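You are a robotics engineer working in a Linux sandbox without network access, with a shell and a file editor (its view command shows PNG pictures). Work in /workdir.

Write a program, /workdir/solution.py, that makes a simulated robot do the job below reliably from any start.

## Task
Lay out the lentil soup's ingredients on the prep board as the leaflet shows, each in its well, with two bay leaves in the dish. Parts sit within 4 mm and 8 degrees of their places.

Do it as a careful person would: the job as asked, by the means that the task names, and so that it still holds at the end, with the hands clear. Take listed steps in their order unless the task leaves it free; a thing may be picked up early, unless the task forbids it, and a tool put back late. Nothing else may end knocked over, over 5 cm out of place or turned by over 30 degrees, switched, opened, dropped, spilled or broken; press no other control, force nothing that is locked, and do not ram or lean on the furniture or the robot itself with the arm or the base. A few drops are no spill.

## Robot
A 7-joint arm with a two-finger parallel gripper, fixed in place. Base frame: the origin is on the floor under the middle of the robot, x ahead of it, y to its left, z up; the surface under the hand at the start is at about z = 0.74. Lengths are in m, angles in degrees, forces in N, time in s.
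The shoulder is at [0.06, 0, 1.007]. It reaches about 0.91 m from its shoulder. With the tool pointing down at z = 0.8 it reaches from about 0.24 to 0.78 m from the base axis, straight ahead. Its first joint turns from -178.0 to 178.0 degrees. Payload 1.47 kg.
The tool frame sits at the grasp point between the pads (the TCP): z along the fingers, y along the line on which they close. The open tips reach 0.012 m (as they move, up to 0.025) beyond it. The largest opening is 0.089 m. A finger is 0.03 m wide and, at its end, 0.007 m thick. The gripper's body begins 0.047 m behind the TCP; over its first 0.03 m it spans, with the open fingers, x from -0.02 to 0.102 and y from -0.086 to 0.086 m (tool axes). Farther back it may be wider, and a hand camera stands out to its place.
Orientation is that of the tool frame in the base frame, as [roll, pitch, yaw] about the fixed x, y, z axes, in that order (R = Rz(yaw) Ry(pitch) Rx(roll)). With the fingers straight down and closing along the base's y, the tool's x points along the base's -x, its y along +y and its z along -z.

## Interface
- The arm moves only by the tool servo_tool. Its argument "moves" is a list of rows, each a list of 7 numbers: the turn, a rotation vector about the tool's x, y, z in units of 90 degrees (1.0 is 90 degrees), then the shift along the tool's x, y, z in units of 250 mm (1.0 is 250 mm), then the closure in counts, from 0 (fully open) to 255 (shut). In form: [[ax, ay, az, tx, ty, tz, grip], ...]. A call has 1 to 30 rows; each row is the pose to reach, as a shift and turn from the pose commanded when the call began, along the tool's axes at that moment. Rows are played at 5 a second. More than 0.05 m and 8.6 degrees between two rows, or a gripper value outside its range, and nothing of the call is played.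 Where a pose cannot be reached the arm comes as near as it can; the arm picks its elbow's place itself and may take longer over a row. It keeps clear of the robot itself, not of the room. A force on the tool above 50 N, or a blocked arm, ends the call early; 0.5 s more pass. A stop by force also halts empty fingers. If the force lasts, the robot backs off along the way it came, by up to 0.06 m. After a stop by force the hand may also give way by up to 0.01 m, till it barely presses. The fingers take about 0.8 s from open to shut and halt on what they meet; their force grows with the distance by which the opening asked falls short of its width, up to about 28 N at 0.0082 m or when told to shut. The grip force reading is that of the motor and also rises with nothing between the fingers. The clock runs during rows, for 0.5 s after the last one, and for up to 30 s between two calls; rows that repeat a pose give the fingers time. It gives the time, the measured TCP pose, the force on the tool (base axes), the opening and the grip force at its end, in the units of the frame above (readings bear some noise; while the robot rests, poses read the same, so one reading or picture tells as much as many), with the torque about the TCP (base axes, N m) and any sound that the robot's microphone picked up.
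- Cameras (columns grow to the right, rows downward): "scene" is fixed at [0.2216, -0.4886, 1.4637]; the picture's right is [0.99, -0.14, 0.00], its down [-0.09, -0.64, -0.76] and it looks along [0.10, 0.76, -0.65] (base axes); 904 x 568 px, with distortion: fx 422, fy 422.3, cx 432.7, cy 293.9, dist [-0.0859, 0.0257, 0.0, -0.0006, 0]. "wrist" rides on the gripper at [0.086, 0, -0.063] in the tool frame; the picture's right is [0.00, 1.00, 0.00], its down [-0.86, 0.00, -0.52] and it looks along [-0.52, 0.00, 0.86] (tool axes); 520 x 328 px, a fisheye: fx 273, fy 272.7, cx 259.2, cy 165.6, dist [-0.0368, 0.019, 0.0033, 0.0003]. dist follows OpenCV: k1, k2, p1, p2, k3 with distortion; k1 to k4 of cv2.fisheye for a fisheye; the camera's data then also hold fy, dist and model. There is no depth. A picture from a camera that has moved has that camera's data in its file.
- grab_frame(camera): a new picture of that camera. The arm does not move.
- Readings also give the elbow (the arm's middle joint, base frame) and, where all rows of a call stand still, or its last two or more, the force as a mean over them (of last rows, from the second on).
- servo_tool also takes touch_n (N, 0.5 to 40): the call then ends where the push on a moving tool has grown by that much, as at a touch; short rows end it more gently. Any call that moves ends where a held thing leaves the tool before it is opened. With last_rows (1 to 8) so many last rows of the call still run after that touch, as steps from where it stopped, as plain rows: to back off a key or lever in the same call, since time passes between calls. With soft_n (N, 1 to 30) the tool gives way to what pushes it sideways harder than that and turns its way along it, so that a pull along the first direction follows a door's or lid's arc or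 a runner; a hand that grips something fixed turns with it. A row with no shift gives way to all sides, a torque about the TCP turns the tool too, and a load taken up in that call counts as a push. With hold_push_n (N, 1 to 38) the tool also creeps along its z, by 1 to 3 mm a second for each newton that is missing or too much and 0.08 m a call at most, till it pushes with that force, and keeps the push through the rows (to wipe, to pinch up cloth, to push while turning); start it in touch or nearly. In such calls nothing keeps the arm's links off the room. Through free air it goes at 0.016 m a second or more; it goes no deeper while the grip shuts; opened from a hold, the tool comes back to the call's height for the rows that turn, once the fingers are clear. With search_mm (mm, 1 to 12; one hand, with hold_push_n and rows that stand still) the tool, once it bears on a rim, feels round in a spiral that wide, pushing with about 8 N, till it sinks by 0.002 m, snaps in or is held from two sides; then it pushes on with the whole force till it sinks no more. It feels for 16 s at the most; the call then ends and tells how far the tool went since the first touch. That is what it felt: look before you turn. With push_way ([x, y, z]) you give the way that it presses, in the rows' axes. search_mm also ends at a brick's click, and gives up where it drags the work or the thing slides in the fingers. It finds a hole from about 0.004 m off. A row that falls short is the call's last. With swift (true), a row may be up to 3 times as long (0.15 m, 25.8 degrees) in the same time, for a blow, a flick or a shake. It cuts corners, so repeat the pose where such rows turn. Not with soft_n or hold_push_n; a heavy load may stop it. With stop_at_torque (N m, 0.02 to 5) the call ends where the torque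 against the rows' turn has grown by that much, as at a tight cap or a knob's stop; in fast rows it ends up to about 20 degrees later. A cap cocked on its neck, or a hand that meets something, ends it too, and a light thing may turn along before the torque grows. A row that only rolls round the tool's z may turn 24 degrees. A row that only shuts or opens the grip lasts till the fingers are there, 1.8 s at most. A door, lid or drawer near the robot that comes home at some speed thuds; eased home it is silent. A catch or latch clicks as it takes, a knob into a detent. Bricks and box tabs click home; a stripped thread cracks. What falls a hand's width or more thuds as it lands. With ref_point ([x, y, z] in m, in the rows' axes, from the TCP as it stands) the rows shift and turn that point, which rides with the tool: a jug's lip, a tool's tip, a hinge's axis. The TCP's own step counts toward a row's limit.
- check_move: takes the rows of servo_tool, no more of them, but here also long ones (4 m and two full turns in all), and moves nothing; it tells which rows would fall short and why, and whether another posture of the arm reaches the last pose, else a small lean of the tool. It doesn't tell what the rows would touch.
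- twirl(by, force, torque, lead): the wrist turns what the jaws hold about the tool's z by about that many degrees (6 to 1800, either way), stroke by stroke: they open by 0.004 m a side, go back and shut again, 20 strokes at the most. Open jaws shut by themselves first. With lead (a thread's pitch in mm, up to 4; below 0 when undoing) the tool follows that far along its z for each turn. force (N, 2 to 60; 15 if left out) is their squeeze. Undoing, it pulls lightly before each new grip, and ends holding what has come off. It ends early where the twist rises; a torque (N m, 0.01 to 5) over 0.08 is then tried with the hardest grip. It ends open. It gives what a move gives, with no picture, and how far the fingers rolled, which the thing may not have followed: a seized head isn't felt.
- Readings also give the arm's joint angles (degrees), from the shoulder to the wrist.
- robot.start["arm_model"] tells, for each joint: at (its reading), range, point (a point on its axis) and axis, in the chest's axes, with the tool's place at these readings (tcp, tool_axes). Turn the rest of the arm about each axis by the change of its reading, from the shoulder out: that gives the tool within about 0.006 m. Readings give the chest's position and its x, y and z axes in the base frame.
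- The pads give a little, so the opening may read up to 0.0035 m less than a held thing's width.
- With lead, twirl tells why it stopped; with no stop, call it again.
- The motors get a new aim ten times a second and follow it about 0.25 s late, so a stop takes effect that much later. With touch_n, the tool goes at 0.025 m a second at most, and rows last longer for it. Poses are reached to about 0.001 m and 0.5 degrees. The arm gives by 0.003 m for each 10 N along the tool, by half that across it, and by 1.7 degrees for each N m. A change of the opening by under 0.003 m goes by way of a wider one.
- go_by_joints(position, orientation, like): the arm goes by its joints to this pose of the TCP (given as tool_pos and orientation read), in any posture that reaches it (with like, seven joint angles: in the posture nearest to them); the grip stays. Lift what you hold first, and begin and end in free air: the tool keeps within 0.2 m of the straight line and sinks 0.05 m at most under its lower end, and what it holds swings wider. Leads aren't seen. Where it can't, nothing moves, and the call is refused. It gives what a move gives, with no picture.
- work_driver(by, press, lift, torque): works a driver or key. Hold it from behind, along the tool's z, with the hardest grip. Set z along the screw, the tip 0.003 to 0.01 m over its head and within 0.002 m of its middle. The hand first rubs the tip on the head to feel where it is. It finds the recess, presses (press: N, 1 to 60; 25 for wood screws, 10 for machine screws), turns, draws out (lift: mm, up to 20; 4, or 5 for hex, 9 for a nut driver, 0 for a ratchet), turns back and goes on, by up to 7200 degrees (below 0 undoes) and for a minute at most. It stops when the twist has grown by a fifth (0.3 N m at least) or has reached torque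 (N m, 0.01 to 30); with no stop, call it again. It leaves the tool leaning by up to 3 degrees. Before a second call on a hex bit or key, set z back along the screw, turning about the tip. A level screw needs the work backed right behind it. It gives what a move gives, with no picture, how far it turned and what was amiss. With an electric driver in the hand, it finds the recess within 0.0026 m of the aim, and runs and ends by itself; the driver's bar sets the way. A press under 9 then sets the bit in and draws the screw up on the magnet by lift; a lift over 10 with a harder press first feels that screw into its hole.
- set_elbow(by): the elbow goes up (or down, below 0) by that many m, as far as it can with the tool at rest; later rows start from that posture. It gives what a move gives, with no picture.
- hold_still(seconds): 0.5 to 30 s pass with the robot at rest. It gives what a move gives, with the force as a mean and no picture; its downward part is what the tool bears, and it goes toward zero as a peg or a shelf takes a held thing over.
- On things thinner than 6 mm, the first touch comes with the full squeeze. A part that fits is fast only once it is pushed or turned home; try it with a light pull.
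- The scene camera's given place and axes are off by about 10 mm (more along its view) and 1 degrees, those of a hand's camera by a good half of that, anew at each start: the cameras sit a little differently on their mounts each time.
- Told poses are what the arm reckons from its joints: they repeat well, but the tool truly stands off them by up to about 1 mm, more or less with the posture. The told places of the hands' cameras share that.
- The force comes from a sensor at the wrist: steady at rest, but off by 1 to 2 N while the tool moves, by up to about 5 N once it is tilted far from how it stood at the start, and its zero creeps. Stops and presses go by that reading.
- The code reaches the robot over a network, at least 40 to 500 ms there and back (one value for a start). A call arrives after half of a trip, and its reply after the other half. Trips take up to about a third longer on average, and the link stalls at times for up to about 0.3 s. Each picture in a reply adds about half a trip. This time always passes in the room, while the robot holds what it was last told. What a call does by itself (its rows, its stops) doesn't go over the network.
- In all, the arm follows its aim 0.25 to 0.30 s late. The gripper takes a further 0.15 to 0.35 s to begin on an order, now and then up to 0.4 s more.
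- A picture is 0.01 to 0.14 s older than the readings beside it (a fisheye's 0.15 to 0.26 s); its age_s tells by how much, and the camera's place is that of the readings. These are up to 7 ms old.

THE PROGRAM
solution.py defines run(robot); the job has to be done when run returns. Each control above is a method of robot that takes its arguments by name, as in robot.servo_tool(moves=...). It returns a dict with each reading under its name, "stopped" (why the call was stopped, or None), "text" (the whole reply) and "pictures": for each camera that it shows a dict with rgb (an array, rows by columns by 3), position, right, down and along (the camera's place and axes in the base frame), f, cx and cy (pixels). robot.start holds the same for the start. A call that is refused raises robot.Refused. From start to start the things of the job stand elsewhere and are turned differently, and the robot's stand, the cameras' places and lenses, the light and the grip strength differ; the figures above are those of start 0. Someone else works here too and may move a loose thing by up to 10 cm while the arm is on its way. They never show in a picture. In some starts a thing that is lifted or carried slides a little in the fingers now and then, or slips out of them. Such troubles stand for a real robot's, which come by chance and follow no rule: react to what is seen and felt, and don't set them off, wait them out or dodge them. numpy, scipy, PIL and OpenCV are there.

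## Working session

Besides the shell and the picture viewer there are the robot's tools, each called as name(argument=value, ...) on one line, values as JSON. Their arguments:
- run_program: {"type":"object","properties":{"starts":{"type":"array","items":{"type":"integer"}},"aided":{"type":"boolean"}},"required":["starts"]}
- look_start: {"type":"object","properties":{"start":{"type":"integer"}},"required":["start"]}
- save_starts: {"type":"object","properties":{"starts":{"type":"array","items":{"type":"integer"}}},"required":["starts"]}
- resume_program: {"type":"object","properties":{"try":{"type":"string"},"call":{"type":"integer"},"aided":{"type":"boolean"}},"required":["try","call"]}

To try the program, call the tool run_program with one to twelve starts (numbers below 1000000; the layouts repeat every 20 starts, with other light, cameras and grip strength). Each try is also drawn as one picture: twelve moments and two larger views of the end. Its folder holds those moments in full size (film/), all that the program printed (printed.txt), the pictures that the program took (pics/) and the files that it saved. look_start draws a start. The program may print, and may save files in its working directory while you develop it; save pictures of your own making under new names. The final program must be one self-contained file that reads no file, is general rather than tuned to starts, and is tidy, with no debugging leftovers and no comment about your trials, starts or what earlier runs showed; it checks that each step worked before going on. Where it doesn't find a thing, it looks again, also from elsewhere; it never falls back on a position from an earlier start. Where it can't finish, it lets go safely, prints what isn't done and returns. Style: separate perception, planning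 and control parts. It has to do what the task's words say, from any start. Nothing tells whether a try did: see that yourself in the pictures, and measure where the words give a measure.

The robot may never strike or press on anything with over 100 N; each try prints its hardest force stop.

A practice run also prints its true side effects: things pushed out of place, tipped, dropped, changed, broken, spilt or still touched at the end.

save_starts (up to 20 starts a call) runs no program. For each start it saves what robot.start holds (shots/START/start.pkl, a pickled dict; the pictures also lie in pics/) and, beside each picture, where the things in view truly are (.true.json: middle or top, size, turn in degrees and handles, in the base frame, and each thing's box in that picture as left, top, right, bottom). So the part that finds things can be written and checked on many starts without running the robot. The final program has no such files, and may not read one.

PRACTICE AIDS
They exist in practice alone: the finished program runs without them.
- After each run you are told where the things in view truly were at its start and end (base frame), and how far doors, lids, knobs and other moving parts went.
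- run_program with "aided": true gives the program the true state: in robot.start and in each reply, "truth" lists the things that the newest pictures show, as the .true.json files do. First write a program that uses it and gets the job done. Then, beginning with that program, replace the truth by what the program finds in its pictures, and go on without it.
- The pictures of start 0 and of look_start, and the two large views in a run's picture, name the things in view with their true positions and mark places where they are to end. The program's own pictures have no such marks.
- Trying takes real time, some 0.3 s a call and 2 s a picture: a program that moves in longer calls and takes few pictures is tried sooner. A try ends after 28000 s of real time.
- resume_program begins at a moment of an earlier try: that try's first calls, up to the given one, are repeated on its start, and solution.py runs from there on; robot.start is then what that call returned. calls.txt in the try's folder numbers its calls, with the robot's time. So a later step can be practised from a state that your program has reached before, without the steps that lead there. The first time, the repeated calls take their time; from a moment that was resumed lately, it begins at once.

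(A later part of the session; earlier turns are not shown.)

```bash
cd /workdir/dev && cat p2_scene.py
```

```text
# =============================================================================
# Perception: the scene, as far as it is known.
# =============================================================================

class Thing:
    """A thing of the kit.  Its goal is in the board's frame, its place (None while unknown) in the base frame."""

    def __init__(self, name):
        self.name, self.kind = name, name.split()[-1]
        self.shape, self.goal, self.place, self.roll = SHAPES[self.kind], None, None, 0.0
        if name in WELLS:
            self.goal = pose([*WELLS[name][:2], -WELL_DEPTH - self.shape.low[2]] + EY * TO_WALL * (name == "sausage"))
        elif name in LEAF_PLACES:
            self.goal = pose(LEAF_PLACES[name])

    @property
    def middle(self):
        return self.place[:3, 3]

    @property
    def tilt(self):
        return angle_between(self.place[:3, 2], EZ)

    @property
    def in_rack(self):
        return self.kind == "leaf" and (self.place is None or self.tilt > 60)

    @property
    def is_round(self):
        """Whether it looks the same however it is turned about its axis."""
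        return self.kind in ("tomato", "onion", "dish")

    @property
    def is_turned(self):
        """Whether its outline does."""
        return self.is_round or bool(self.shape.label)


class Terrain:
    """Heights on a grid in the board's frame: of the ground, and of the things and the leaflet on it."""

    PITCH, HALF = 0.002, np.array([0.62, 0.42])
    GRID = level_grid(np.zeros(3), HALF, PITCH)
    GROUND = ground_height(GRID).astype(np.float32)
    RIMS = cv2.dilate(GROUND, np.ones((3, 3)))
    LEAFLET = np.clip((GRID[..., 1] - 0.185) * np.tan(np.radians(60)) - 0.032, -1, 0.24).astype(np.float32)

    def __init__(self, board, things):
        self.into, self.tops, self.grown = inverse(board), self.LEAFLET.copy(), {}
        for thing in things:
            np.maximum.at(self.tops, *self.locate(apply(thing.place, thing.shape.cloud)))
        self.tops = cv2.morphologyEx(self.tops, cv2.MORPH_CLOSE, np.ones((3, 3)))
        self.surface = np.maximum(self.GROUND, self.tops)

    def locate(self, points):
        """The grid cells of points of the base frame, and their heights in the board's frame."""
        local = apply(self.into, points)
        cells = np.rint((np.clip(local[..., :2], -self.HALF, self.HALF) + self.HALF) / self.PITCH).astype(int)
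        return (cells[..., 1], cells[..., 0]), local[..., 2].astype(np.float32)

    def heights(self, margin, with_ground):
        """The heights of the things, or of all, grown sideways by a margin."""
        if (margin, with_ground) not in self.grown:
            disc = cv2.getStructuringElement(cv2.MORPH_ELLIPSE, (2 * round(margin / self.PITCH) + 1,) * 2)
            self.grown[margin, with_ground] = cv2.dilate(self.surface if with_ground else self.tops, disc)
        return self.grown[margin, with_ground]

    def headroom(self, points, margin=0.0, with_ground=True):
        """How high points are over whatever lies within a margin of them."""
        cells, height = self.locate(points)
        return height - self.heights(margin, with_ground)[cells]

    def free_ground(self, near, radius):
        """Points of the ground round a point that have nothing on them."""
        points = (self.GRID + EZ * self.GROUND[..., None])[::3, ::3][(self.tops < self.GROUND)[::3, ::3]]
        points = apply(inverse(self.into), points)
        return points[np.linalg.norm(points[:, :2] - near[:2], axis=1) < radius]

    def clear_of_ground(self, points):
        cells, height = self.locate(points)
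        return height - self.RIMS[cells]

    def hidden(self, points, eye):
        """Which points can't be seen from the eye."""
        steps = np.array([3, 6, 10, 15, 22, 31, 43, 58, 76])[:, None] * MM
        return self.headroom(points[..., None, :] + unit(eye - points)[..., None, :] * steps).min(-1) < -MM


SURE, LIKELY, FAINT = 0.45, 0.28, 0.08  # qualities of a fit
# How far a thing may be off its expected pose, along and about x, y and z.
AT_REST = np.array([0.005, 0.005, 0.0005, 0.5, 0.5, 10])
TUMBLED = np.array([0.005, 0.005, 0.005, 8, 8, 8])
IN_HAND = np.array([0.001, 0.0007, 0.004, 1.5, 3, 1.5])
NUDGED = np.array([0.001, 0.001, 0.0003, 0.05, 0.05, 0.2])
STIFF_TURNS = np.array([1, 1, 1, 0.05, 0.05, 0.05])
ANY_TURNS = Rotation.random(12000, random_state=0).as_matrix()
# The turns about x, from the usual posture, in which things also come to rest.
TUMBLES = {"jar": [90], "coriander": [90], "cumin": [90], "oregano": [90], "squash": [102]}


class Scene:
    """The board and the things, kept up to date from the hand camera's pictures."""

    def __init__(self):
        self.camera, self.board = Camera(), None
        self.parts = [Thing(name) for name in (*WELLS, *LEAF_PLACES)]
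        self.rack = Thing("rack")
        self.things = [Thing("paprika"), self.rack] + self.parts

    def terrain(self, without=None):
        return Terrain(self.board, [t for t in self.things if t is not without and t.place is not None])

    def spot_board(self, view, guess):
        """Looks for the board near a guess, in a picture from above."""
        score, board = board_candidates(view, guess[:3, 3], 0.36, 0.004, 1)[0]
        self.camera.error[:] = 0
        self.board, support = fit_board([view], board, (0.003, 0.003, 1e-4, 0.01, 0.01, 3), (12, 8, 5, 3), True)
        beside = level_grid(-EZ * BOARD_THICKNESS, (0.22, 0.16), 0.004).reshape(-1, 3)
        pixels = view.project(apply(self.board, beside[box_distance(beside, BOARD_HALF) > 0.015]))
        if score < 0.45 or support.mean() < 0.5:
            return False
        self.camera.grey = np.median(sample(view.rgb, pixels)[sample(view.usable, pixels) > 0.99], axis=0)
        return True

    def calibrate(self, views):
        """Fits the board and the camera's error to pictures from several sides."""
        for reaches in ((14, 10, 6, 3), (3, 2, 2)):
            self.board, support = fit_board(views, self.board, (0.01, 0.01, 0.005, 0.05, 0.05, 3), reaches, True)
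        return support.mean() > 0.5

    def track_board(self, view):
        """Where a picture shows that the board has been pushed, moves it and the things on it along."""
        _, stayed = fit_board([view], self.board, NUDGED, (3, 2))
        board, moved = fit_board([view], self.board, (0.01, 0.01, 1e-5, 0.001, 0.001, 2), (16, 10, 6, 3, 2))
        if moved.sum() > max(60, 0.4 * len(moved)) and moved.mean() > stayed.mean() + 0.15:
            self.move_board(board)

    def move_board(self, board):
        for thing in self.things:
            if thing.place is not None and box_distance(apply(inverse(self.board), thing.middle), BOARD_HALF) < 0:
                thing.place = board @ inverse(self.board) @ thing.place
        self.board = board

    def board_in(self, views):
        """The board's pose as these pictures show it, which is free of the arm's small errors there."""
        return fit_board(views, self.board, NUDGED, (4, 2))[0]

    def fit_at_rest(self, thing, views, place, hidden):
        """The fit of a thing that rests as at this pose, and near it."""
        spread = AT_REST * (1, 1, 1, 1, 1, 0.001 if thing.is_turned and place[2, 2] > 0.9 else 1)
        seeds = scatter(place[None], (0.004, 0.004, 0, 0, 0, 0), 60, np.random.default_rng(0))
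        starts = place, search_pose(thing.shape, views, seeds, (0.002, 0.002, 0, 0, 0, 0), hidden)
        return best_fit(fit_shape(thing.shape, views, start, spread, hidden) for start in starts)

    def follow(self, thing, view):
        """Fits a thing that rests near its last place; tells whether it is there."""
        fit = self.fit_at_rest(thing, [view], thing.place, self.terrain(thing).hidden)
        if fit.quality > LIKELY:
            self.adopt(thing, fit.place, [view])
        return fit.quality > LIKELY

    def postures(self, thing):
        """For each way in which a thing rests, its rotations at the yaws that look different."""
        return [self.board[:3, :3] @ turn(np.outer([0] if thing.is_turned and not tumble else range(0, 360, 15), EZ))
                @ turn(EX * tumble) for tumble in (0, *TUMBLES.get(thing.kind, ()))]

    def search(self, thing, views):
        """Fits of a thing on the free ground that these pictures show, the best first."""
        terrain, fits = self.terrain(thing), []
        for view, rotations in itertools.product(views, self.postures(thing)):
            cells = terrain.free_ground(view.eye, 0.24)
            for seeds in rough_poses(thing.shape, view, cells, rotations, 3):
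                place = search_pose(thing.shape, [view], seeds, (0.004, 0.004, 0, 0, 0, 10 * (len(rotations) > 1)))
                if terrain.headroom(place[:3, 3], with_ground=False) > 0:
                    fits.append(self.fit_at_rest(thing, [view], place, terrain.hidden))
        return sorted(fits, key=lambda fit: -fit.quality)

    def search_rack(self, leaf, views):
        """Looks for a leaf that stands in a free slot of the rack; tells whether it is found."""
        rack, terrain = self.rack.place, self.terrain(leaf)
        rack = rack @ pose(yaw=180 * (rack[:3, 0] @ self.board[:3, 0] < 0))
        for slot in RACK_SLOTS:
            seeds = np.array([rack @ pose([slot, aside, 0.022], turn(EY * (lean - 90)) @ turn(EZ * twist))
                              for aside in (-0.003, 0, 0.003) for lean in range(-12, 13, 6) for twist in (-6, 0, 6)])
            if all(t.place is None or gap(t.place, seeds[22])[0] > 0.015 for t in self.parts if t is not leaf):
                place = search_pose(leaf.shape, views, seeds, (0.001, 0.001, 0, 3, 3, 3), terrain.hidden)
                fit = fit_shape(leaf.shape, views, place, (0.003, 0.003, 0.001, 5, 5, 4), terrain.hidden)
                if fit.quality > LIKELY:
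                    leaf.place = fit.place
                    return True
        return False

    def fit_freely(self, thing, views, hidden):
        """The fit of a thing near its last place that may have turned over, or lean on something."""
        shape, random, starts = thing.shape, np.random.default_rng(0), [thing.place]
        for rotations in self.postures(thing):
            seeds = np.array([pose(thing.middle, rotation) for rotation in rotations])
            starts.append(search_pose(shape, views, scatter(seeds, TUMBLED * 1.5, 1000 // len(seeds), random), TUMBLED, hidden))
        if not shape.dots:
            fits = [fit_shape(shape, views, start, TUMBLED, hidden) for start in starts]
            for reaches in ((9, 6, 4, 3, 2), (6, 4, 3, 2), (3, 2, 2)):
                fits.append(fit_shape(shape, views, best_fit(fits).place, TUMBLED, hidden, reaches=reaches))
            return best_fit(fits)
        place = best_fit(fit_shape(shape, views, start, TUMBLED * STIFF_TURNS, hidden) for start in starts).place
        rated = [(fit_shape(shape, views, turned, TUMBLED * STIFF_TURNS, hidden), 1 + 3 * score)
                 for turned, score in turns_to_dots(shape, place, views, ANY_TURNS, (6, 6, 6), 8)]
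        return max(rated, key=lambda item: item[0].quality * item[1])[0]

    def settled(self, thing, place):
        """The nearest pose at which a thing rests on level ground."""
        up = place[2, :3]
        ups = [turn(EX * tumble)[2] for tumble in (0, *TUMBLES.get(thing.kind, ()))]
        if thing.is_turned:
            ups = ups @ turn(EZ * (90 - bearing(up)))
        rotation = place[:3, :3] @ turn_between(max(ups, key=up.dot), up)
        ground = self.board[2, 3] + ground_height(apply(inverse(self.board), place[None, :3, 3]))[0]
        return pose([*place[:2, 3], ground - np.min(thing.shape.spots @ rotation[2])], rotation)

    def examine(self, thing, views, needed=LIKELY):
        """Fits a thing near its last place, however it lies, to pictures from two sides; tells whether it is there."""
        hidden = self.terrain(thing).hidden
        free = self.fit_freely(thing, views, hidden)
        fits = [self.fit_at_rest(thing, views, start, hidden) for start in (thing.place, self.settled(thing, free.place))
                if not thing.shape.dots or angle_between(start[2, :3], free.place[2, :3]) < 15]
        fit = best_fit(fits + [Fit(free.place, free.quality / 1.15)])
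        if fit.quality > needed:
            self.adopt(thing, fit.place, views)
        return fit.quality > needed

    def adopt(self, thing, place, views, reach=9):
        """Takes a pose as the thing's place, turned about the vertical to the thing's marks."""
        if thing.shape.label:
            place = turn_to_label(thing.shape, place, views)
        elif thing.kind == "potato":
            rotations = turn(np.outer(range(-reach, reach + 1, 3), EZ)) @ place[:3, :3]
            place = turns_to_dots(thing.shape, place, views, rotations, (0, 0, 2), 1)[0][0]
        thing.place = place

    def measure_roll(self, thing, views):
        """Notes if the sausage has rolled, from the bend of its upper outline in low pictures from both sides."""
        def lower_half(points, _):
            return points[..., 2] < thing.middle[2] + 0.004

        place, axes = thing.place, thing.place[:3, :3]
        for _ in range(2):
            place = fit_shape(thing.shape, views, place, (0.003, 0.003, 0.003, 20, 0.5, 3), lower_half, axes, (3, 2)).place
        roll = turn_vector(self.board[:3, :3].T @ place[:3, :3])[0]
        thing.place = self.settled(thing, place)
        thing.roll = np.clip(roll, -11, 11) if abs(roll) > 7 else 0.0

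    def gone(self, view, near):
        """The things near a given one that this picture should show and doesn't."""
        things = []
        for thing in self.things:
            if thing.place is not None and thing.kind != "leaf" and 0 < np.linalg.norm(thing.middle - near.middle) < 0.2:
                hidden = self.terrain(thing).hidden
                spots = apply(thing.place, thing.shape.spots[thing.shape.normals @ thing.place[2, :3] > 0])
                seen = sample(view.usable, view.project(spots)) * ~hidden(spots, view.eye)
                if seen.mean() > 0.7 and paint_scores(thing.shape, thing.place[None], [view], hidden=hidden)[0] < 0.2:
                    things.append(thing)
        return things

    def in_hand(self, thing, view, tool, grip):
        """The fit of a thing between the fingers, in the tool's frame; it may have slid down from this grip."""
        spread = IN_HAND * STIFF_TURNS if thing.shape.dots else IN_HAND
        hidden, axes = self.terrain(thing).hidden, turn(EZ * (bearing(tool[:3, 1]) - 90))
        fits = [fit_shape(thing.shape, [view], shifted(tool @ grip, -EZ * slide), spread, hidden, axes, (4, 3, 2))
                for slide in (0, 0.004, 0.008, 0.012)]
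        place, quality = max(fits, key=lambda fit: fit.quality + 0.02 * (fit is fits[0]))
        if thing.shape.dots:
            place[:2, 3] = (place[:2, 3] + (tool @ grip)[:2, 3]) / 2
        return Fit(inverse(tool) @ place, quality)

    def misfit(self, thing, board):
        """How far a thing is from its goal: distance and angle."""
        goal = board @ thing.goal
        distance, angle = gap(goal, thing.place)
        return distance, angle_between(goal[:3, 2], thing.place[:3, 2]) if thing.is_round else angle
```

```bash
cd /workdir/dev && cat p3_plan.py p3_moves.py
```

```text
# =============================================================================
# Planning: what the hand can reach, what it would touch, and how to hold a thing.
# =============================================================================

FULL_OPENING = 0.0888
CAMERA_PLACE, CAMERA_SLANT = np.array([0.086, 0, -0.063]), 31.0


def tip_reach(opening):
    """How far the fingertips stand beyond the TCP; the fingers swing on links of 55 mm."""
    return np.sqrt(0.055 ** 2 - (opening / 2 - 0.009) ** 2) - 0.030


def hand_boxes(opening):
    """The hand as boxes (low corner, high corner) in the tool frame; the fingers come first."""
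    tip, pad = tip_reach(opening), opening / 2
    boxes = []
    for half_width, thickness, near, far in ((0.015, 0.0075, 0.0, 0.018), (0.015, 0.014, 0.018, 0.038),
                                             (0.017, 0.026, 0.038, 0.052), (0.017, 0.036, 0.052, 0.070)):
        boxes.append(((-half_width, pad, tip - far), (half_width, pad + thickness, tip - near)))
        boxes.append(((-half_width, -pad - thickness, tip - far), (half_width, -pad, tip - near)))
    knuckle = min(pad + 0.049, 0.087)
    boxes += [((-0.008, -knuckle, -0.100), (0.008, knuckle, tip - 0.062)),
              ((-0.024, -0.054, -0.090), (0.024, 0.054, -0.047)),
              ((-0.042, -0.054, -0.290), (0.042, 0.054, -0.090)),
              ((-0.058, -0.020, -0.140), (-0.020, 0.020, -0.078)),
              ((0.068, -0.020, -0.095), (0.112, 0.020, -0.052))]
    return np.array(boxes)


@functools.lru_cache(maxsize=None)
def hand_points(opening):
    """Points on the edges and faces of the hand."""
    points = []
    for low, high in hand_boxes(opening):
        spacing = 0.008 if high[2] > 0.01 else 0.018 if high[2] > -0.085 else 0.05
        axes = [np.linspace(a, b, int(np.ceil((b - a) / spacing)) + 1) for a, b in zip(low, high)]
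        grid = np.stack(np.meshgrid(*axes), -1).reshape(-1, 3)
        points.append(grid[np.any((grid == low) | (grid == high), axis=1)])
    return np.vstack(points)


class Reach:
    """The arm's reach, from the model of its joints."""

    def __init__(self, start):
        model = start["arm_model"]
        axes, origin = np.array(start["chest axes"]).T, np.array(start["chest position"])
        self.at, self.limits = np.array(model["at"]), np.array(model["range"])
        self.points = np.array(model["point"]) @ axes.T + origin
        self.axes = unit(np.array(model["axis"]) @ axes.T)
        self.tool = tool_pose(start)
        self.shoulder, elbow, wrist = self.points[[1, 3, 5]]
        self.length = np.linalg.norm(elbow - self.shoulder) + np.linalg.norm(wrist - elbow)
        offset = apply(inverse(self.tool), wrist)
        self.behind, self.aside = -offset[2], np.hypot(*offset[:2])

    def spare(self, tools):
        """By how much the arm could still stretch at these tool poses."""
        z = tools[..., :3, 2]
        arm = tools[..., :3, 3] - self.behind * z - self.shoulder
        along = np.sum(arm * z, -1)
        across = np.sqrt(np.maximum(np.sum(arm * arm, -1) - along ** 2, 0))
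        return self.length - np.hypot(along, across - self.aside)

    def strain(self, tools):
        """A cost that grows near the limits of the arm and is infinite beyond them."""
        spare, roll = self.spare(tools), np.abs(wrist_roll(tools))
        lean = angle_between(tools[..., :3, 2], -EZ)
        cost = np.maximum(0.035 - spare, 0) / 0.015 + np.maximum(roll - 115, 0) / 20 + (lean / 25) ** 2
        return np.where((spare > 0.008) & (roll < 158) & (lean < 62), cost, np.inf)

    def posture(self, tool):
        """Joint angles for a tool pose, with the elbow up and over the line to the tool."""
        joints = np.array([bearing(tool[:3, 3]), 10, 0, 100, 0, 70, -wrist_roll(tool)], float)
        for _ in range(60):
            chain, points, axes = np.eye(4), [], []
            for point, axis, angle in zip(self.points, self.axes, joints - self.at):
                points.append(apply(chain, point))
                axes.append(chain[:3, :3] @ axis)
                rotation = turn(axis * angle)
                chain = chain @ pose(point - rotation @ point, rotation)
            now = chain @ self.tool
            error = np.r_[tool[:3, 3] - now[:3, 3], 0.3 * np.radians(turn_vector(tool[:3, :3] @ now[:3, :3].T))]
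            jacobian = np.vstack([np.cross(axes, now[:3, 3] - points).T, 0.3 * np.transpose(axes)])
            jacobian[:, 2] = 0
            step = jacobian.T @ np.linalg.solve(jacobian @ jacobian.T + 1e-4 * np.eye(6), error)
            joints = np.clip(joints + np.clip(np.degrees(step), -20, 20), *self.limits.T)
        return joints


def tool_pose(reading):
    return pose(reading["tool_pos"], Rotation.from_euler("xyz", reading["orientation"], degrees=True).as_matrix())


# How a kind of thing is held (mm): the point to pinch; the bearings along which the fingers may close and
# the leans that they may have about that line; its width there; the opening that squeezes it enough; how much
# wider they open to let go; how far beyond that point the fingertips reach, at most and at least; and how far
# they keep over the ground.
Hold = collections.namedtuple("Hold", "point bearings leans width squeeze room cover least_cover ground_gap")
ALL_ROUND, ANY_LEAN, SOME_LEAN = range(0, 180, 10), range(-56, 57, 8), range(-24, 25, 6)
TIN_HOLD = Hold((0, 0, 5), ALL_ROUND, ANY_LEAN, 40, 0, 10, 9.5, -1, 1.8)
HOLDS = {
    "jar": Hold((0, 0, 17), ALL_ROUND, ANY_LEAN, 56, 0, 10, 15, 6, 2),
    "coriander": TIN_HOLD,
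    "cumin": TIN_HOLD,
    "oregano": TIN_HOLD,
    "tomato": Hold((0, 0, -1), ALL_ROUND, ANY_LEAN, 52, 47.2, 12, 10, 3, 1),
    "onion": Hold((0, 0, 1), ALL_ROUND, ANY_LEAN, 50, 46.2, 10, 10, 3, 1),
    "potato": Hold((0, 0, 0), [90], ANY_LEAN, 43, 38.5, 10, 10, 2, 1),
    "squash": Hold((0, 0, 0), [90], SOME_LEAN, 38, 35.2, 10, 9, 5, -1),
    "sausage": Hold((0, 2.5, 0), [90], SOME_LEAN, 28, 25.2, 2, 4, 1, 0.3),
    "dish": Hold((0, 0, 1.5), range(0, 360, 10), [0], 6, 0, 10, 0, -2, 0.5),
    "leaf": Hold((12, 0, 0), None, range(-16, 17, 8), 2, 0, 6, 0, -1, 1)}
FLAT_LEAF_HOLD = Hold((0, 0, 0), [90], [0], 20.5, 18.5, 4, 2, 0, -1)
DISH_WALL = (0.0405, 18.0)  # where the dish is pinched: the wall's radius, and the fingers' slant
APPROACH_ROOMS = (0.020, 0.008)  # how much wider than a thing the fingers come down; the second where it is tight
# A leaf is let go aslant with its stalk down, so that it falls flat on its place.
LEAF_RELEASE = pose([-0.0252, 0, 0], turn(EY * -45)) @ pose([0.030, 0, 0])

# One move of a thing: the opening and the tool's pose at the pick, the thing's pose in the tool's frame, and its
# target on the board.
Move = collections.namedtuple("Move", "hold opening pick grip target")


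def hold_of(thing):
    """How a thing is held as it lies now; a potato that has rolled is pinched along the axis of that roll."""
    hold = HOLDS[thing.kind]
    if thing.kind == "leaf" and not thing.in_rack:
        return FLAT_LEAF_HOLD
    if thing.kind == "potato" and thing.tilt > 15:
        across = bearing(thing.place[2, :3]) + 90
        width = np.ptp(thing.shape.spots @ heading(across)) / MM
        return hold._replace(bearings=across + np.array([-10, 0, 10]), width=width, squeeze=width - 4.5)
    return hold


def straightened(leaf):
    """The pose that a leaf in a slot takes between upright fingers."""
    return pose(leaf[:3, 3], turn_between(leaf[:3, 2], leaf[:3, 2] * (1, 1, 0)) @ leaf[:3, :3])


def grasps(thing, hold, place):
    """The tool's poses, in the thing's frame, at which it can be pinched."""
    tools, down = [], -place[2, :3]
    for across in [EZ] if hold.bearings is None else map(heading, hold.bearings):
        point, along = np.array(hold.point) * MM, unit(down - (down @ across) * across)
        if thing.kind == "dish":
            slant = turn(np.cross(EZ, across) * DISH_WALL[1])
            point, along, across = point + across * DISH_WALL[0], slant @ -EZ, slant @ across
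        for lean, y in itertools.product(hold.leans, (across, -across)):
            z = turn(across * lean) @ along
            tools.append(pose(point + z * (hold.cover * MM - tip_reach(hold.width * MM)), np.c_[np.cross(y, z), y, z]))
    return np.array(tools)


def way_out(tool):
    """The most upward direction in which the fingers can slide off what is between them."""
    return unit(EZ - tool[2, 1] * tool[:3, 1])


def viewing_pose(point, distance, spin, lean, stretch=0):
    """The tool's pose at which the camera looks at a point; the stretch leans the fingers away from the base."""
    rotation = hand_rotation(0, stretch, bearing(point)) @ FINGERS_DOWN @ hand_rotation(spin, lean, spin)
    return pose(point - rotation @ (CAMERA_PLACE + distance * turn(EY * -CAMERA_SLANT) @ EZ), rotation)


class Planner:
    """Chooses grasps, viewpoints and routes."""

    def __init__(self, scene, reach):
        self.scene, self.reach = scene, reach

    @staticmethod
    def crowding(terrain, tools, opening):
        """A cost that grows as the hand comes near to things, and is infinite where it might touch any."""
        points = carried(tools, hand_points(opening))
        cost = np.where(terrain.headroom(points).min(1) < -1.5 * MM, np.inf, 0)
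        for margin, price in ((0.004, np.inf), (0.008, 2.0), (0.014, 0.7)):
            cost += np.where(terrain.headroom(points, margin, False).min(1) < 0.7 * margin, price, 0)
        return cost

    def targets(self, thing):
        """Where a thing may be let go, in the board's frame, with a price for each; the dear ones need a second move."""
        if thing.kind == "leaf":
            return np.array([thing.goal @ LEAF_RELEASE if thing.in_rack else thing.goal]), np.zeros(1)
        yaws = np.arange(-180, 180, 10) if WELLS[thing.name][4] else np.zeros(1)
        prices = np.abs(yaws) / 40 if thing.is_round else (yaws != 0) * (8 + np.abs(yaws) / 10)
        targets = [thing.goal @ pose(yaw=yaw) for yaw in yaws]
        for left in (40, 70, 90) if thing.shape.dots and thing.tilt > 60 else ():
            rotation = turn(unit(np.cross(thing.place[:3, 2], EZ)) * (thing.tilt - left)) @ thing.place[:3, :3]
            middle = [*thing.goal[:2, 3], -WELL_DEPTH - np.min(thing.shape.spots @ rotation[2])]
            targets += [pose(middle, turn(EZ * yaw) @ rotation) for yaw in yaws]
            prices = np.r_[prices, np.full(len(yaws), 30 + left / 3)]
        return np.array(targets), prices

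    def move(self, thing, tool, room):
        """The best move of a thing toward its goal, with the hand now at this pose; None if there is none."""
        terrain, hold = self.scene.terrain(thing), hold_of(thing)
        place = straightened(thing.place) if thing.in_rack else thing.place
        tools, (targets, prices) = grasps(thing, hold, place), self.targets(thing)
        picks, drops = place @ tools, self.scene.board @ targets[:, None] @ tools
        near = np.linalg.norm(tool[:3, 3] - thing.middle) < 0.12
        bounds = (self.reach.strain(picks) + self.reach.strain(picks + np.outer([0, 0, 0.05, 0], [0, 0, 0, 1]))
                  + near * np.linalg.norm(picks[:, :3, :3] - tool[:3, :3], axis=(1, 2)) * 4
                  + self.reach.strain(drops) + prices[:, None])
        width, best, least = hold.width * MM, None, np.inf
        opening = min(width + room, FULL_OPENING)
        tips = np.array(list(itertools.product((-0.015, 0.015), np.outer((-1, 1), (width / 2, width / 2 + 0.007)).ravel(),
                                               [tip_reach(width)])))
        for batch in np.array_split(np.argsort(bounds, axis=None), bounds.size // 120 + 1):
            target, grasp = np.unravel_index(batch, bounds.shape)
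            if bounds[target[0], grasp[0]] >= least:
                break
            ends = picks[grasp], drops[target, grasp]
            back = np.max([(hold.ground_gap * MM - terrain.clear_of_ground(carried(end, tips)).min(1))
                           / np.maximum(-end[:, 2, 2], 0.1) for end in ends] + [np.zeros(len(batch))], axis=0)
            for end in ends:
                end[:, :3, 3] -= end[:, :3, 2] * back[:, None]
            cost = (bounds[target, grasp] + np.where(back > (hold.cover - hold.least_cover) * MM, np.inf, back / 0.003)
                    + self.crowding(terrain, ends[0], opening)
                    + self.crowding(terrain, ends[1], width + min(hold.room * MM, room)))
            index = cost.argmin()
            if cost[index] < least:
                pick = ends[0][index]
                best, least = Move(hold, opening, pick, inverse(pick) @ place, targets[target[index]]), cost[index]
        return best

    def hover(self, thing, move):
        """The pose from which the hand looks at a thing before it goes down to it."""
        top = apply(thing.place, thing.shape.corners)[:, 2].max()
        out = way_out(move.pick)
        return shifted(move.pick, out * max(0.05, (top + 0.04 - move.pick[2, 3]) / out[2]))

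    def viewpoint(self, point, distance, tool, spins=range(0, 360, 15), leans=(0,), away_from=(), without=None):
        """A pose from which the camera sees a point, from another side than the given directions."""
        terrain = self.scene.terrain(without)
        ways = np.array(list(itertools.product((distance, distance + 0.04), spins, leans, (0, 15, 30))))
        tools = np.array([viewing_pose(point, *way) for way in ways])
        eyes = carried(tools, CAMERA_PLACE[None])[:, 0]
        cost = (self.reach.strain(tools) + np.abs(wrist_roll(tools) - wrist_roll(tool)) / 150 + ways[:, 3] / 8
                + np.linalg.norm(eyes - point, axis=1) / 0.04 + 3 * terrain.hidden(point + 0.01 * EZ, eyes)
                + sum(np.maximum(45 - angle_between(eyes - point, other), 0) / 8 for other in away_from)
                + np.where(self.scene.terrain().headroom(carried(tools, hand_points(FULL_OPENING)), 0.02).min(1) < 0.02,
                           np.inf, 0))
        return tools[cost.argmin()] if np.isfinite(cost.min()) else None

    def route(self, start, end, opening, load=None):
        """Tool poses from start to end.  An empty hand goes over all things; a load is kept low, and led round them."""
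        line = np.concatenate([start[None], path_steps(start, end, 0.015, 7)])
        span, shares = end[:3, 3] - start[:3, 3], np.linspace(0, np.pi, len(line))
        points, bends, margin, floor = hand_points(opening), [(0, 0)], 0.014, -np.inf
        if load:
            points = np.vstack([points, apply(load.grip, load.thing.shape.spots[:200])])
            bends = itertools.product(np.linspace(-0.24, 0.24, 7), (0, -0.08, 0.08))
            margin = 0.012
        elif np.hypot(*span[:2]) > 0.03:
            floor = self.scene.board[2, 3] + 0.11
        terrain, routes = self.scene.terrain(load and load.thing), []
        for bulge, wiggle in bends:
            tools = line.copy()
            tools[:, :3, 3] += np.outer(bulge * np.sin(shares) + wiggle * np.sin(2 * shares), np.cross(EZ, span))
            along = np.r_[0, np.cumsum(np.linalg.norm(np.diff(tools[:, :2, 3], axis=0), axis=1))]
            needed = np.maximum(tools[:, 2, 3] + margin - terrain.headroom(carried(tools, points), margin).min(1), floor)
            slack = np.maximum(np.abs(along - along[:, None]) - 0.015, 0)
            tools[:, 2, 3] = np.maximum(tools[:, 2, 3], np.max(needed - 0.8 * slack, axis=1))
            stray = box_distance(apply(terrain.into, tools[:, :3, 3]), np.subtract(SLATE_HALF, 0.05))
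            cost = (np.mean(tools[:, 2, 3] - line[:, 2, 3]) + 0.01) * (along[-1] + 0.05)
            routes.append((cost + max(stray.max() - max(stray[0], stray[-1], 0), 0)
                           + np.any(self.reach.spare(tools) < 0.004), tools))
        return [*min(routes, key=lambda route: route[0])[1], end]
```

```bash
cd /workdir/dev && cat p4_control.py; cat dev_tail.py
```

```text
# =============================================================================
# Control: the arm, and the job.
# =============================================================================

class Trouble(Exception):
    """A step didn't go as planned."""


# What the hand holds: the thing, its pose in the tool's frame, and the tool's pose where it was picked up.
Load = collections.namedtuple("Load", "thing grip pick")
LIGHT_GRIP, GRIP_STIFFNESS = 5.0, 28 / 0.0082


class Arm:
    """Moves the tool through poses of the base frame."""

    def __init__(self, robot):
        self.robot, self.reading, self.opening = robot, robot.start, FULL_OPENING

    @property
    def tool(self):
        return tool_pose(self.reading)

    @property
    def width(self):
        return self.reading["gripper_width"]

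    @property
    def is_holding(self):
        return self.width > 0.0008 and self.reading["grip_force"] > 1.5

    def play(self, tools, **options):
        """Plays poses as rows; tells why that was stopped, if it was."""
        closure = float(np.clip(255 * (1 - self.opening / FULL_OPENING), 0, 255))
        for first in range(0, len(tools), 30):
            steps = inverse(self.tool) @ np.array(tools[first:first + 30])
            rows = np.c_[turn_vector(steps[:, :3, :3]) / 90, steps[:, :3, 3] / 0.25, np.full(len(steps), closure)]
            try:
                self.reading = self.robot.servo_tool(moves=rows.tolist(), **options)
            except self.robot.Refused as refusal:
                raise Trouble(f"a move was refused: {refusal}") from refusal
            if self.reading["stopped"]:
                return self.reading["stopped"]
        return None

    def rows(self, stations, step):
        """Poses through these stations, a step apart at most, and two more that let the arm settle."""
        tools = [self.tool]
        for station in stations:
            tools += list(path_steps(tools[-1], station, min(step, 0.02), 3.5))
        kept = [tools[0]]
        for tool, following in zip(tools[1:], tools[2:] + [None]):
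            if following is None or np.any(np.greater(gap(kept[-1], following), (step + 1e-4, 7.1))):
                kept.append(tool)
        return kept[1:] + kept[-1:] * 2

    def go(self, *stations, step=0.04, **options):
        stopped = self.play(self.rows(stations, step), **options)
        if stopped or np.any(np.greater(gap(self.tool, stations[-1]), (0.004, 2))):
            raise Trouble(stopped or "the arm fell short")

    def go_exactly(self, tool):
        for _ in range(3):
            if np.any(np.greater(gap(self.tool, tool), (0.0007, 0.5))):
                self.go(tool, step=0.01)

    def feel(self, tool, force, step):
        """Goes to a pose, or as far as the first touch; tells how far short it ends."""
        stopped = self.play(self.rows([tool], step), touch_n=force)
        if stopped and "left the tool" in stopped:
            raise Trouble(stopped)
        return gap(self.tool, tool)[0]

    def grip(self, opening):
        self.opening = opening
        if self.play([self.tool]):
            self.reading = self.robot.hold_still(seconds=0.5)

    def squeeze(self, opening):
        """Grips; where that turns out too light, once more and as much tighter as is missing."""
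        self.grip(opening)
        missing = LIGHT_GRIP - self.reading["grip_force"]
        if missing > 1.5 and opening > 0:
            self.grip(opening + 0.010)
            self.grip(opening - missing / GRIP_STIFFNESS)

    def swing(self, tool, joints):
        """Goes to a pose by the joints, into the posture nearest to the given one."""
        orientation = Rotation.from_matrix(tool[:3, :3]).as_euler("xyz", degrees=True)
        try:
            self.reading = self.robot.go_by_joints(position=tool[:3, 3].tolist(), orientation=orientation.tolist(),
                                                   like=joints.tolist())
        except self.robot.Refused:
            pass
        self.go(tool)

    def picture(self, camera):
        return self.robot.grab_frame(camera=camera)["pictures"][camera]


ATTEMPTS = 8
GOOD_ENOUGH = (0.0028, 5.5)
# The points of the board's frame that the hand looks down on when it searches, round after round.
SURVEY = (((0.31, 0), (-0.32, 0)), ((0, 0),), ((-0.28, -0.12), (0.28, -0.12)), ((0.40, 0.08), (-0.40, 0.08)))


class Job:
    """Finds the kit, and lays its parts out one after the other."""

    def __init__(self, robot):
        self.arm, self.scene, self.reach = Arm(robot), Scene(), Reach(robot.start)
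        self.planner, self.load, self.calibrated = Planner(self.scene, self.reach), None, False

    # Looking

    def look(self):
        view = View(self.arm.picture("wrist"), self.scene.camera)
        view.mask_hand(self.arm.tool, self.arm.width)
        if self.calibrated:
            self.scene.track_board(view)
        return view

    def travel(self, tool, opening):
        stations = self.planner.route(self.arm.tool, tool, max(self.arm.opening, opening))
        self.arm.opening = opening
        self.arm.go(*stations)

    def look_at(self, point, distance, **wishes):
        tool = self.planner.viewpoint(point, distance, self.arm.tool, **wishes)
        if tool is None:
            raise Trouble("there is no place to look from")
        self.travel(tool, FULL_OPENING)
        return self.look()

    def look_down(self, x, y=0.0):
        """A picture from above a point of the board's frame."""
        spins = bearing(self.scene.board[:3, 1]) + np.array([0, 180])
        return self.look_at(apply(self.scene.board, (x, y, 0)), 0.26, spins=spins, leans=[CAMERA_SLANT])

    def look_round(self, thing):
        """Pictures of a thing from two sides."""
        first = self.look_at(thing.middle, 0.17, without=thing)
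        return [first, self.look_at(thing.middle, 0.17, away_from=[first.eye - thing.middle], without=thing)]

    def find_board(self):
        """Finds the board in the fixed camera's picture, then measures it with the hand's camera."""
        for aside in (100, 0, 50):
            overview = View(self.arm.picture("scene"), Camera())
            for _, guess in board_candidates(overview, np.array([0.25, 0, BOARD_HEIGHT]), 1.0, 0.008, 3):
                tools = np.array([viewing_pose(guess[:3, 3], 0.28, bearing(guess[:3, 1]) + spin, CAMERA_SLANT)
                                  for spin in (0, 180)])
                strain = self.reach.strain(tools)
                if np.isfinite(strain.min()):
                    self.arm.swing(tools[strain.argmin()], self.reach.posture(tools[strain.argmin()]))
                    view = self.look()
                    self.calibrated = self.scene.spot_board(view, guess) and self.measure_board(view)
                    if self.calibrated:
                        return
            tool = pose(yaw=aside) @ pose([0.4, 0, 1.05], hand_rotation(0))
            self.arm.swing(tool, self.reach.posture(tool))
        raise Trouble("the prep board isn't found")

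    def measure_board(self, view):
        middle = self.scene.board[:3, 3]
        return self.scene.calibrate([view] + [self.look_at(middle, 0.24, spins=bearing(middle) + spin + np.array([-15, 0, 15]))
                                              for spin in (70, -70)])

    def survey(self):
        """Looks over the slate for all things, and closer for those that aren't plain to see."""
        views = [self.look_down(*spot) for spot in SURVEY[0]]
        for thing in self.scene.things:
            fits = [] if thing.in_rack else self.scene.search(thing, views)
            if fits and fits[0].quality > SURE:
                self.scene.adopt(thing, fits[0].place, views, 180)
        for thing in self.scene.things:
            if thing.place is None:
                with contextlib.suppress(Trouble):
                    self.find(thing)

    def find_leaves(self):
        """Finds the leaves that stand in the rack; gives the pictures that show them."""
        rack, leaves = self.scene.rack, [thing for thing in self.scene.parts if thing.in_rack]
        for leaf in leaves:
            leaf.place = None
        for _ in range(2):
            if rack.place is not None:
                spins = bearing(rack.place[:3, 0]) + np.arange(-45, 46, 15)
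                faces = [self.look_at(rack.middle + EZ * 0.025, 0.17, spins=spins + side) for side in (0, 180)]
                if self.scene.examine(rack, faces):
                    for leaf in leaves:
                        self.scene.search_rack(leaf, faces)
                    return faces
            self.find(rack)
        return []

    def find(self, thing):
        """Finds a thing, near its last place or else anywhere; gives the pictures that show it."""
        views = self.find_leaves() if thing.in_rack else []
        if thing.place is not None:
            views = views or self.look_round(thing)
            if thing.in_rack or self.scene.examine(thing, views):
                return views
        for spots in ((), *SURVEY):
            thing.place, views = None, [self.look_down(*spot) for spot in spots] or views
            for place, quality in self.scene.search(thing, views)[:2]:
                if quality > FAINT:
                    thing.place = place
                    close = self.look_round(thing)
                    if self.scene.examine(thing, close, SURE):
                        return close
        thing.place = None
        raise Trouble("it isn't found")

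    # Handling

    def plan(self, thing):
        for room in APPROACH_ROOMS:
            move = self.planner.move(thing, self.arm.tool, room)
            if move:
                return move
        raise Trouble("there is no way to hold it")

    def approach(self, thing):
        """Brings the hand over a thing, sees that all round it is as thought, and gives the move to make."""
        move = self.plan(thing)
        for wary in (True, False, False):
            self.travel(self.planner.hover(thing, move), move.opening)
            view, before = self.look(), thing.place
            if not (thing.in_rack or self.scene.follow(thing, view)) or gap(before, thing.place)[0] > 0.004:
                raise Trouble("it isn't where it was")
            gone = self.scene.gone(view, thing) if wary else []
            if thing.in_rack and self.scene.rack in gone:
                raise Trouble("the rack isn't where it was")
            for other in gone:
                with contextlib.suppress(Trouble):
                    self.find(other)
            move = self.plan(thing)
            if not gone and gap(move.pick, self.arm.tool)[1] < 15 and move.opening == self.arm.opening:
                break
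        else:
            self.travel(self.planner.hover(thing, move), move.opening)
        return move

    def take(self, thing, move):
        """Goes down to a thing and grips it."""
        self.arm.go_exactly(self.planner.hover(thing, move))
        if self.arm.feel(move.pick, 6, 0.005) > 0.002:
            raise Trouble("something is in the way")
        self.arm.go_exactly(move.pick)
        if thing.kind != "leaf" and self.scene.in_hand(thing, self.look(), self.arm.tool, move.grip).quality < LIKELY:
            raise Trouble("it isn't between the fingers")
        self.arm.squeeze(move.hold.squeeze * MM)
        if not self.arm.is_holding or abs(self.arm.width / MM - move.hold.width) > 5.5:
            raise Trouble("the grip is wrong")
        self.load = Load(thing, move.grip, move.pick)

    def carry(self, tool, extra=0.0):
        """Lifts the load and takes it to a pose, slowly enough to stop at a touch."""
        *stations, end = self.planner.route(self.arm.tool, tool, self.arm.width, self.load)
        self.arm.go(shifted(stations[0], EZ * extra), step=0.008)
        self.arm.go(*[shifted(station, EZ * extra) for station in stations], end, step=0.02, touch_n=4)

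    def aim(self, move):
        """The tool's pose that sets the load on its target, from a picture that shows both."""
        thing, view = self.load.thing, self.look()
        if not self.arm.is_holding:
            raise Trouble("it has slipped out")
        if not thing.in_rack:
            grip, quality = self.scene.in_hand(thing, view, self.arm.tool, self.load.grip)
            if quality < LIKELY:
                raise Trouble("it isn't seen in the hand")
            self.load = self.load._replace(grip=grip)
        return self.scene.board_in([view]) @ move.target @ pose(rotation=turn(EX * -thing.roll)) @ inverse(self.load.grip)

    def set_down(self, move):
        """Carries the load to its target, lowers it till it touches, and lets go."""
        thing = self.load.thing
        lift, press = (EZ * 0.035, 0.0) if thing.in_rack else (EZ * (WELL_DEPTH + 0.014), 0.002)
        self.carry(shifted(self.scene.board @ move.target @ inverse(move.grip), lift))
        for offset in (0, 0, *(ring(4) * 1.2 * MM)):
            drop = shifted(self.aim(move), offset)
            self.arm.go(shifted(drop, lift), step=0.01)
            self.arm.go_exactly(shifted(drop, EZ * (WELL_DEPTH + 0.004)))
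            if any(self.arm.feel(shifted(drop, -EZ * press), 3, 0.0015) < press + 0.006 for _ in range(2)):
                thing.place, thing.roll = self.scene.board @ (thing.goal if thing.in_rack else move.target), 0.0
                return self.release(min(move.hold.room * MM, move.opening - move.hold.width * MM))
            self.arm.go(shifted(drop, lift), step=0.01)
        raise Trouble("it doesn't go into its place")

    def release(self, room):
        """Opens the fingers by so much, and draws them off what is between them."""
        self.load = None
        self.arm.grip(min(self.arm.width + room, FULL_OPENING))
        self.arm.go(shifted(self.arm.tool, way_out(self.arm.tool) * 0.025), step=0.005)
        self.arm.go(shifted(self.arm.tool, EZ * 0.04))

    def let_go(self):
        """After trouble: puts back what the hand still holds, and withdraws."""
        room = 0.010
        if self.load:
            thing, grip, pick = self.load
            with contextlib.suppress(Trouble):
                if self.arm.is_holding:
                    self.carry(shifted(pick, EZ * 0.045), extra=0.035)
                    self.arm.feel(shifted(pick, -EZ * 0.002), 3, 0.003)
            with contextlib.suppress(Trouble):
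                if self.arm.is_holding and gap(self.arm.tool, pick)[0] > 0.044:
                    self.arm.feel(shifted(self.arm.tool, -EZ * 0.15), 3, 0.003)
            room = max(room, hold_of(thing).width * MM + APPROACH_ROOMS[0] - self.arm.width)
            thing.place, thing.roll = self.scene.settled(thing, self.arm.tool @ grip), 0.0
        with contextlib.suppress(Trouble):
            self.release(room)

    def sits(self, thing, views):
        """Whether these pictures show a thing in its place."""
        board = self.scene.board_in(views)
        if thing.kind == "sausage" and self.scene.misfit(thing, board)[0] < GOOD_ENOUGH[0]:
            spins = bearing(board[:3, 1]) + np.arange(-30, 31, 15)
            self.scene.measure_roll(thing, [self.look_at(thing.middle, 0.19, spins=spins + side, leans=[-24], without=thing)
                                            for side in (0, 180)])
        return np.all(np.less(self.scene.misfit(thing, board), GOOD_ENOUGH)) and not thing.roll

    def lay_out(self, thing):
        """Brings one thing to its place; gives what is amiss if that fails."""
        amiss = None
        doubt = thing.place is None or thing.in_rack or self.scene.misfit(thing, self.scene.board)[0] < 0.02
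        for attempt in range(ATTEMPTS + 1):
            try:
                if doubt and self.sits(thing, self.find(thing)):
                    return None
                amiss, doubt = "it doesn't sit right", True
                if attempt < ATTEMPTS:
                    move = self.approach(thing)
                    self.take(thing, move)
                    self.set_down(move)
            except Trouble as trouble:
                amiss, doubt = str(trouble), True
                self.let_go()
        return amiss

    def carry_out(self):
        """Does the job; gives what isn't done."""
        self.find_board()
        self.survey()
        faults = {thing: self.lay_out(thing) for thing in self.scene.parts}
        view = self.look_down(0)
        for thing in self.scene.parts:
            if faults[thing] or not self.scene.follow(thing, view) or self.scene.misfit(thing, self.scene.board)[0] > 0.004:
                faults[thing] = self.lay_out(thing)
        self.look_down(0)
        return [f"{thing.name}: {fault}" for thing, fault in faults.items() if fault]


def run(robot):
    try:
        faults = Job(robot).carry_out()
    except Trouble as trouble:
        faults = [str(trouble)]
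    print("Not done: " + "; ".join(faults) if faults else "All parts are in their places.")


# ---- development logging ----
import pickle, traceback, time
LOG = open('log.txt', 'w'); PICS = []; DEV = {'job': None, 'truth': {}, 'tag': '', 'cur': None}
KINDS_T = {'lentil jar':'jar','salad tomato':'tomato','pearl onion':'onion','baby potato':'potato','squash quarter':'squash','sausage link':'sausage','herb dish':'dish','fresh bay leaf':'leaf','cumin tin':'cumin','coriander tin':'coriander','oregano tin':'oregano','paprika tin':'paprika'}
def log(*a):
    j = DEV['job']; print('%6.1f' % (j.arm.reading['clock'] if j else 0), *a, file=LOG, flush=True)
def rel(P):
    Q = inverse(DEV['job'].scene.board) @ P
    return '(%.1f %.1f %.1f y%.0f t%.0f)' % (*Q[:3, 3] * 1000, bearing(Q[:3, 0]), angle_between(Q[:3, 2], EZ))
def true_of(thing, near):
    ts = [t for t in DEV['truth'] if KINDS_T.get(t['name']) == thing.kind]
    if not ts: return ''
    t = min(ts, key=lambda t: np.linalg.norm(near - t['centre'])); B = DEV['job'].scene.board
    c = np.array(t['centre']) - EZ * .0045 * (thing.kind == 'onion')
    return 'TRUE(%.1f %.1f %.1f y%.0f t%.0f)' % (*apply(inverse(B), c) * 1000, wrap(t['yaw'] - bearing(B[:3, 0])), t['tilt'])
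def patch(cls, name, after=None, before=None):
    f = getattr(cls, name)
    def g(self, *a, **k):
        if before: before(self, *a, **k)
        old = DEV['tag']
        if cls is Job and name != 'look': DEV['tag'] = name
        try: r = f(self, *a, **k)
        except Trouble as t:
            if not getattr(t, 'seen', 0): t.seen = 1; log('TROUBLE in', name, t)
            raise
        finally: DEV['tag'] = old
        if after: after(self, r, *a, **k)
        return r
    setattr(cls, name, g)
def _picture(self, camera):
    f = self.robot.grab_frame(camera=camera); DEV['truth'] = f.get('truth') or []
    j = DEV['job']; p = f['pictures'][camera]
    if camera == 'wrist':
        PICS.append(dict(tag=DEV['tag'], pic={**p, 'rgb': cv2.imencode('.png', p['rgb'])[1]}, tool=self.tool, width=self.width, truth=DEV['truth'], cur=DEV['cur'], clock=self.reading['clock'],
                         places={t.name: t.place for t in j.scene.things}, load=j.load and j.load.grip))
    return p
Arm.picture = _picture
def _play(self, r, tools, **k):
    o = self.reading
    if r and ('as was asked' not in r or k.get('touch_n') != 3) or o.get('heard'): log('    stop:', r and r[:70], o.get('heard'), k, 'F', o['wrist_force'])
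    if 'search_mm' in k: log('    search:', o['text'][-300:].replace('\n', ' | '))
patch(Arm, 'play', _play)
patch(Arm, 'feel', lambda s, r, *a: log('    feel short %.1f' % (r * 1000), 'F', s.reading['wrist_force'], 'w', s.width))
patch(Arm, 'go_exactly', lambda s, r, T: gap(s.tool, T)[0] > .0007 and log('    residual', gap(s.tool, T)))
patch(Arm, 'grip', lambda s, r, w: log('    grip %.1f -> %.1f' % (w * 1000, s.width * 1000), s.reading['grip_force'], 'N'))
_examine = Scene.examine
def examine(s, thing, views, needed=LIKELY):
    got = []
    ff, fr = s.fit_freely, s.fit_at_rest
    s.fit_freely = lambda *a: (got.append(ff(*a)), got[-1])[1]
    s.fit_at_rest = lambda *a: (got.append(fr(*a)), got[-1])[1]
    r = _examine(s, thing, views, needed); del s.fit_freely, s.fit_at_rest
    log('    examine #%d' % (len(PICS) - 1), thing.name, [round(float(f.quality), 2) for f in got], rel(thing.place) if r else 'NO ' + rel(best_fit(got).place), true_of(thing, thing.middle))
    return r
Scene.examine = examine
_follow = Scene.follow
def follow(s, thing, view):
    got = []; fr = s.fit_at_rest
    s.fit_at_rest = lambda *a: (got.append(fr(*a)), got[-1])[1]
    r = _follow(s, thing, view); del s.fit_at_rest
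    log('    follow #%d' % (len(PICS) - 1), thing.name, '%.2f' % got[0].quality, rel(thing.place) if r else 'NO ' + rel(got[0].place), true_of(thing, thing.middle))
    return r
Scene.follow = follow
patch(Scene, 'search', lambda s, r, thing, views: log('    search #%d' % (len(PICS) - 1), thing.name, [round(float(f.quality), 2) for f in r[:3]], rel(r[0].place) if r else '', true_of(thing, r[0].place[:3, 3]) if r else ''))
patch(Scene, 'search_rack', lambda s, r, thing, views: log('    rack #%d' % (len(PICS) - 1), thing.name, rel(thing.place) + true_of(thing, thing.middle) if r else 'NO'))
def _inhand(s, r, thing, view, tool, grip):
    d = r.place @ inverse(grip)
    log('    inhand #%d q%.2f' % (len(PICS) - 1, r.quality), np.round((r.place[:3, 3] - grip[:3, 3]) * 1000, 1), np.round(turn_vector(d[:3, :3])), rel(tool @ r.place), true_of(thing, tool[:3, 3]))
patch(Scene, 'in_hand', _inhand)
patch(Scene, 'calibrate', lambda s, r, v: log('board', np.round(s.board[:3, 3], 4), round(bearing(s.board[:3, 0]), 2), 'cam', np.round(s.camera.error * [1e3, 1e3, 1e3, 1, 1, 1], 2), s.camera.grey, r))
patch(Scene, 'board_in', lambda s, r, v: np.linalg.norm(r[:3, 3] - s.board[:3, 3]) > .0006 and log('    local board', rel(r)))
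patch(Scene, 'gone', lambda s, r, *a: r and log('    GONE', [t.name for t in r]))
def _move(s, r, thing, tool, room):
    if r is None: return log('    NO PLAN')
    drop = s.scene.board @ r.target @ inverse(r.grip); tip = apply(inverse(r.grip), EZ * tip_reach(r.hold.width * MM))
    log('    plan lean %.0f/%.0f roll %.0f/%.0f tip %.1f spare %.3f' % (angle_between(r.pick[:3, 2], -EZ), angle_between(drop[:3, 2], -EZ), wrist_roll(r.pick), wrist_roll(drop), (tip[2] - thing.shape.low[2]) * 1000, s.reach.spare(r.pick)), 'target', rel(s.scene.board @ r.target))
patch(Planner, 'move', _move)
def _start(s, thing): DEV['cur'] = thing.name; log('==', thing.name)
patch(Job, 'lay_out', lambda s, r, thing: log('  done' if r is None else '  FAILED ' + r), _start)
patch(Job, 'sits', lambda s, r, thing, views: log('    sits', r, np.round(np.multiply(s.scene.misfit(thing, s.scene.board), (1000, 1)), 1)))
for _n in ('find', 'survey', 'approach', 'take', 'aim', 'set_down', 'let_go', 'find_leaves', 'find_board', 'carry'): patch(Job, _n)
_init = Job.__init__
def _jinit(self, robot): _init(self, robot); DEV['job'] = self
Job.__init__ = _jinit
_run = run
def run(robot):
    try: globals().get('experiment', _run)(robot)
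    except Exception: log(traceback.format_exc()); print(traceback.format_exc()[-600:])
    j = DEV['job']
    for t in DEV['truth']:
        if t['name'] in KINDS_T: log('END', t['name'], np.round(apply(inverse(j.scene.board), t['centre']) * 1000, 1), round(wrap(t['yaw'] - bearing(j.scene.board[:3, 0]))), t['tilt'])
    pickle.dump(dict(pics=PICS, board=j.scene.board, error=j.scene.camera.error, grey=j.scene.camera.grey), open('log.pkl', 'wb'))

def _go(self, *stations, **k):
    try: return _go0(self, *stations, **k)
    except Trouble as t:
        if 'fell short' in str(t): log('    SHORT', np.round(stations[-1][:3, 3], 3), np.round(turn_vector(stations[-1][:3, :3] @ FINGERS_DOWN)), 'gap', np.round(gap(self.tool, stations[-1]), 3), self.reading['joint angles'], self.reading['text'][:300].replace('\n', ' | '))
        raise
_go0 = Arm.go; Arm.go = _go
patch(Scene, 'move_board', before=lambda s, b: log('    BOARD MOVED', rel(b)))
patch(Scene, 'measure_roll', lambda s, r, thing, views: log('    roll', thing.roll, rel(thing.place), true_of(thing, thing.middle)))
```

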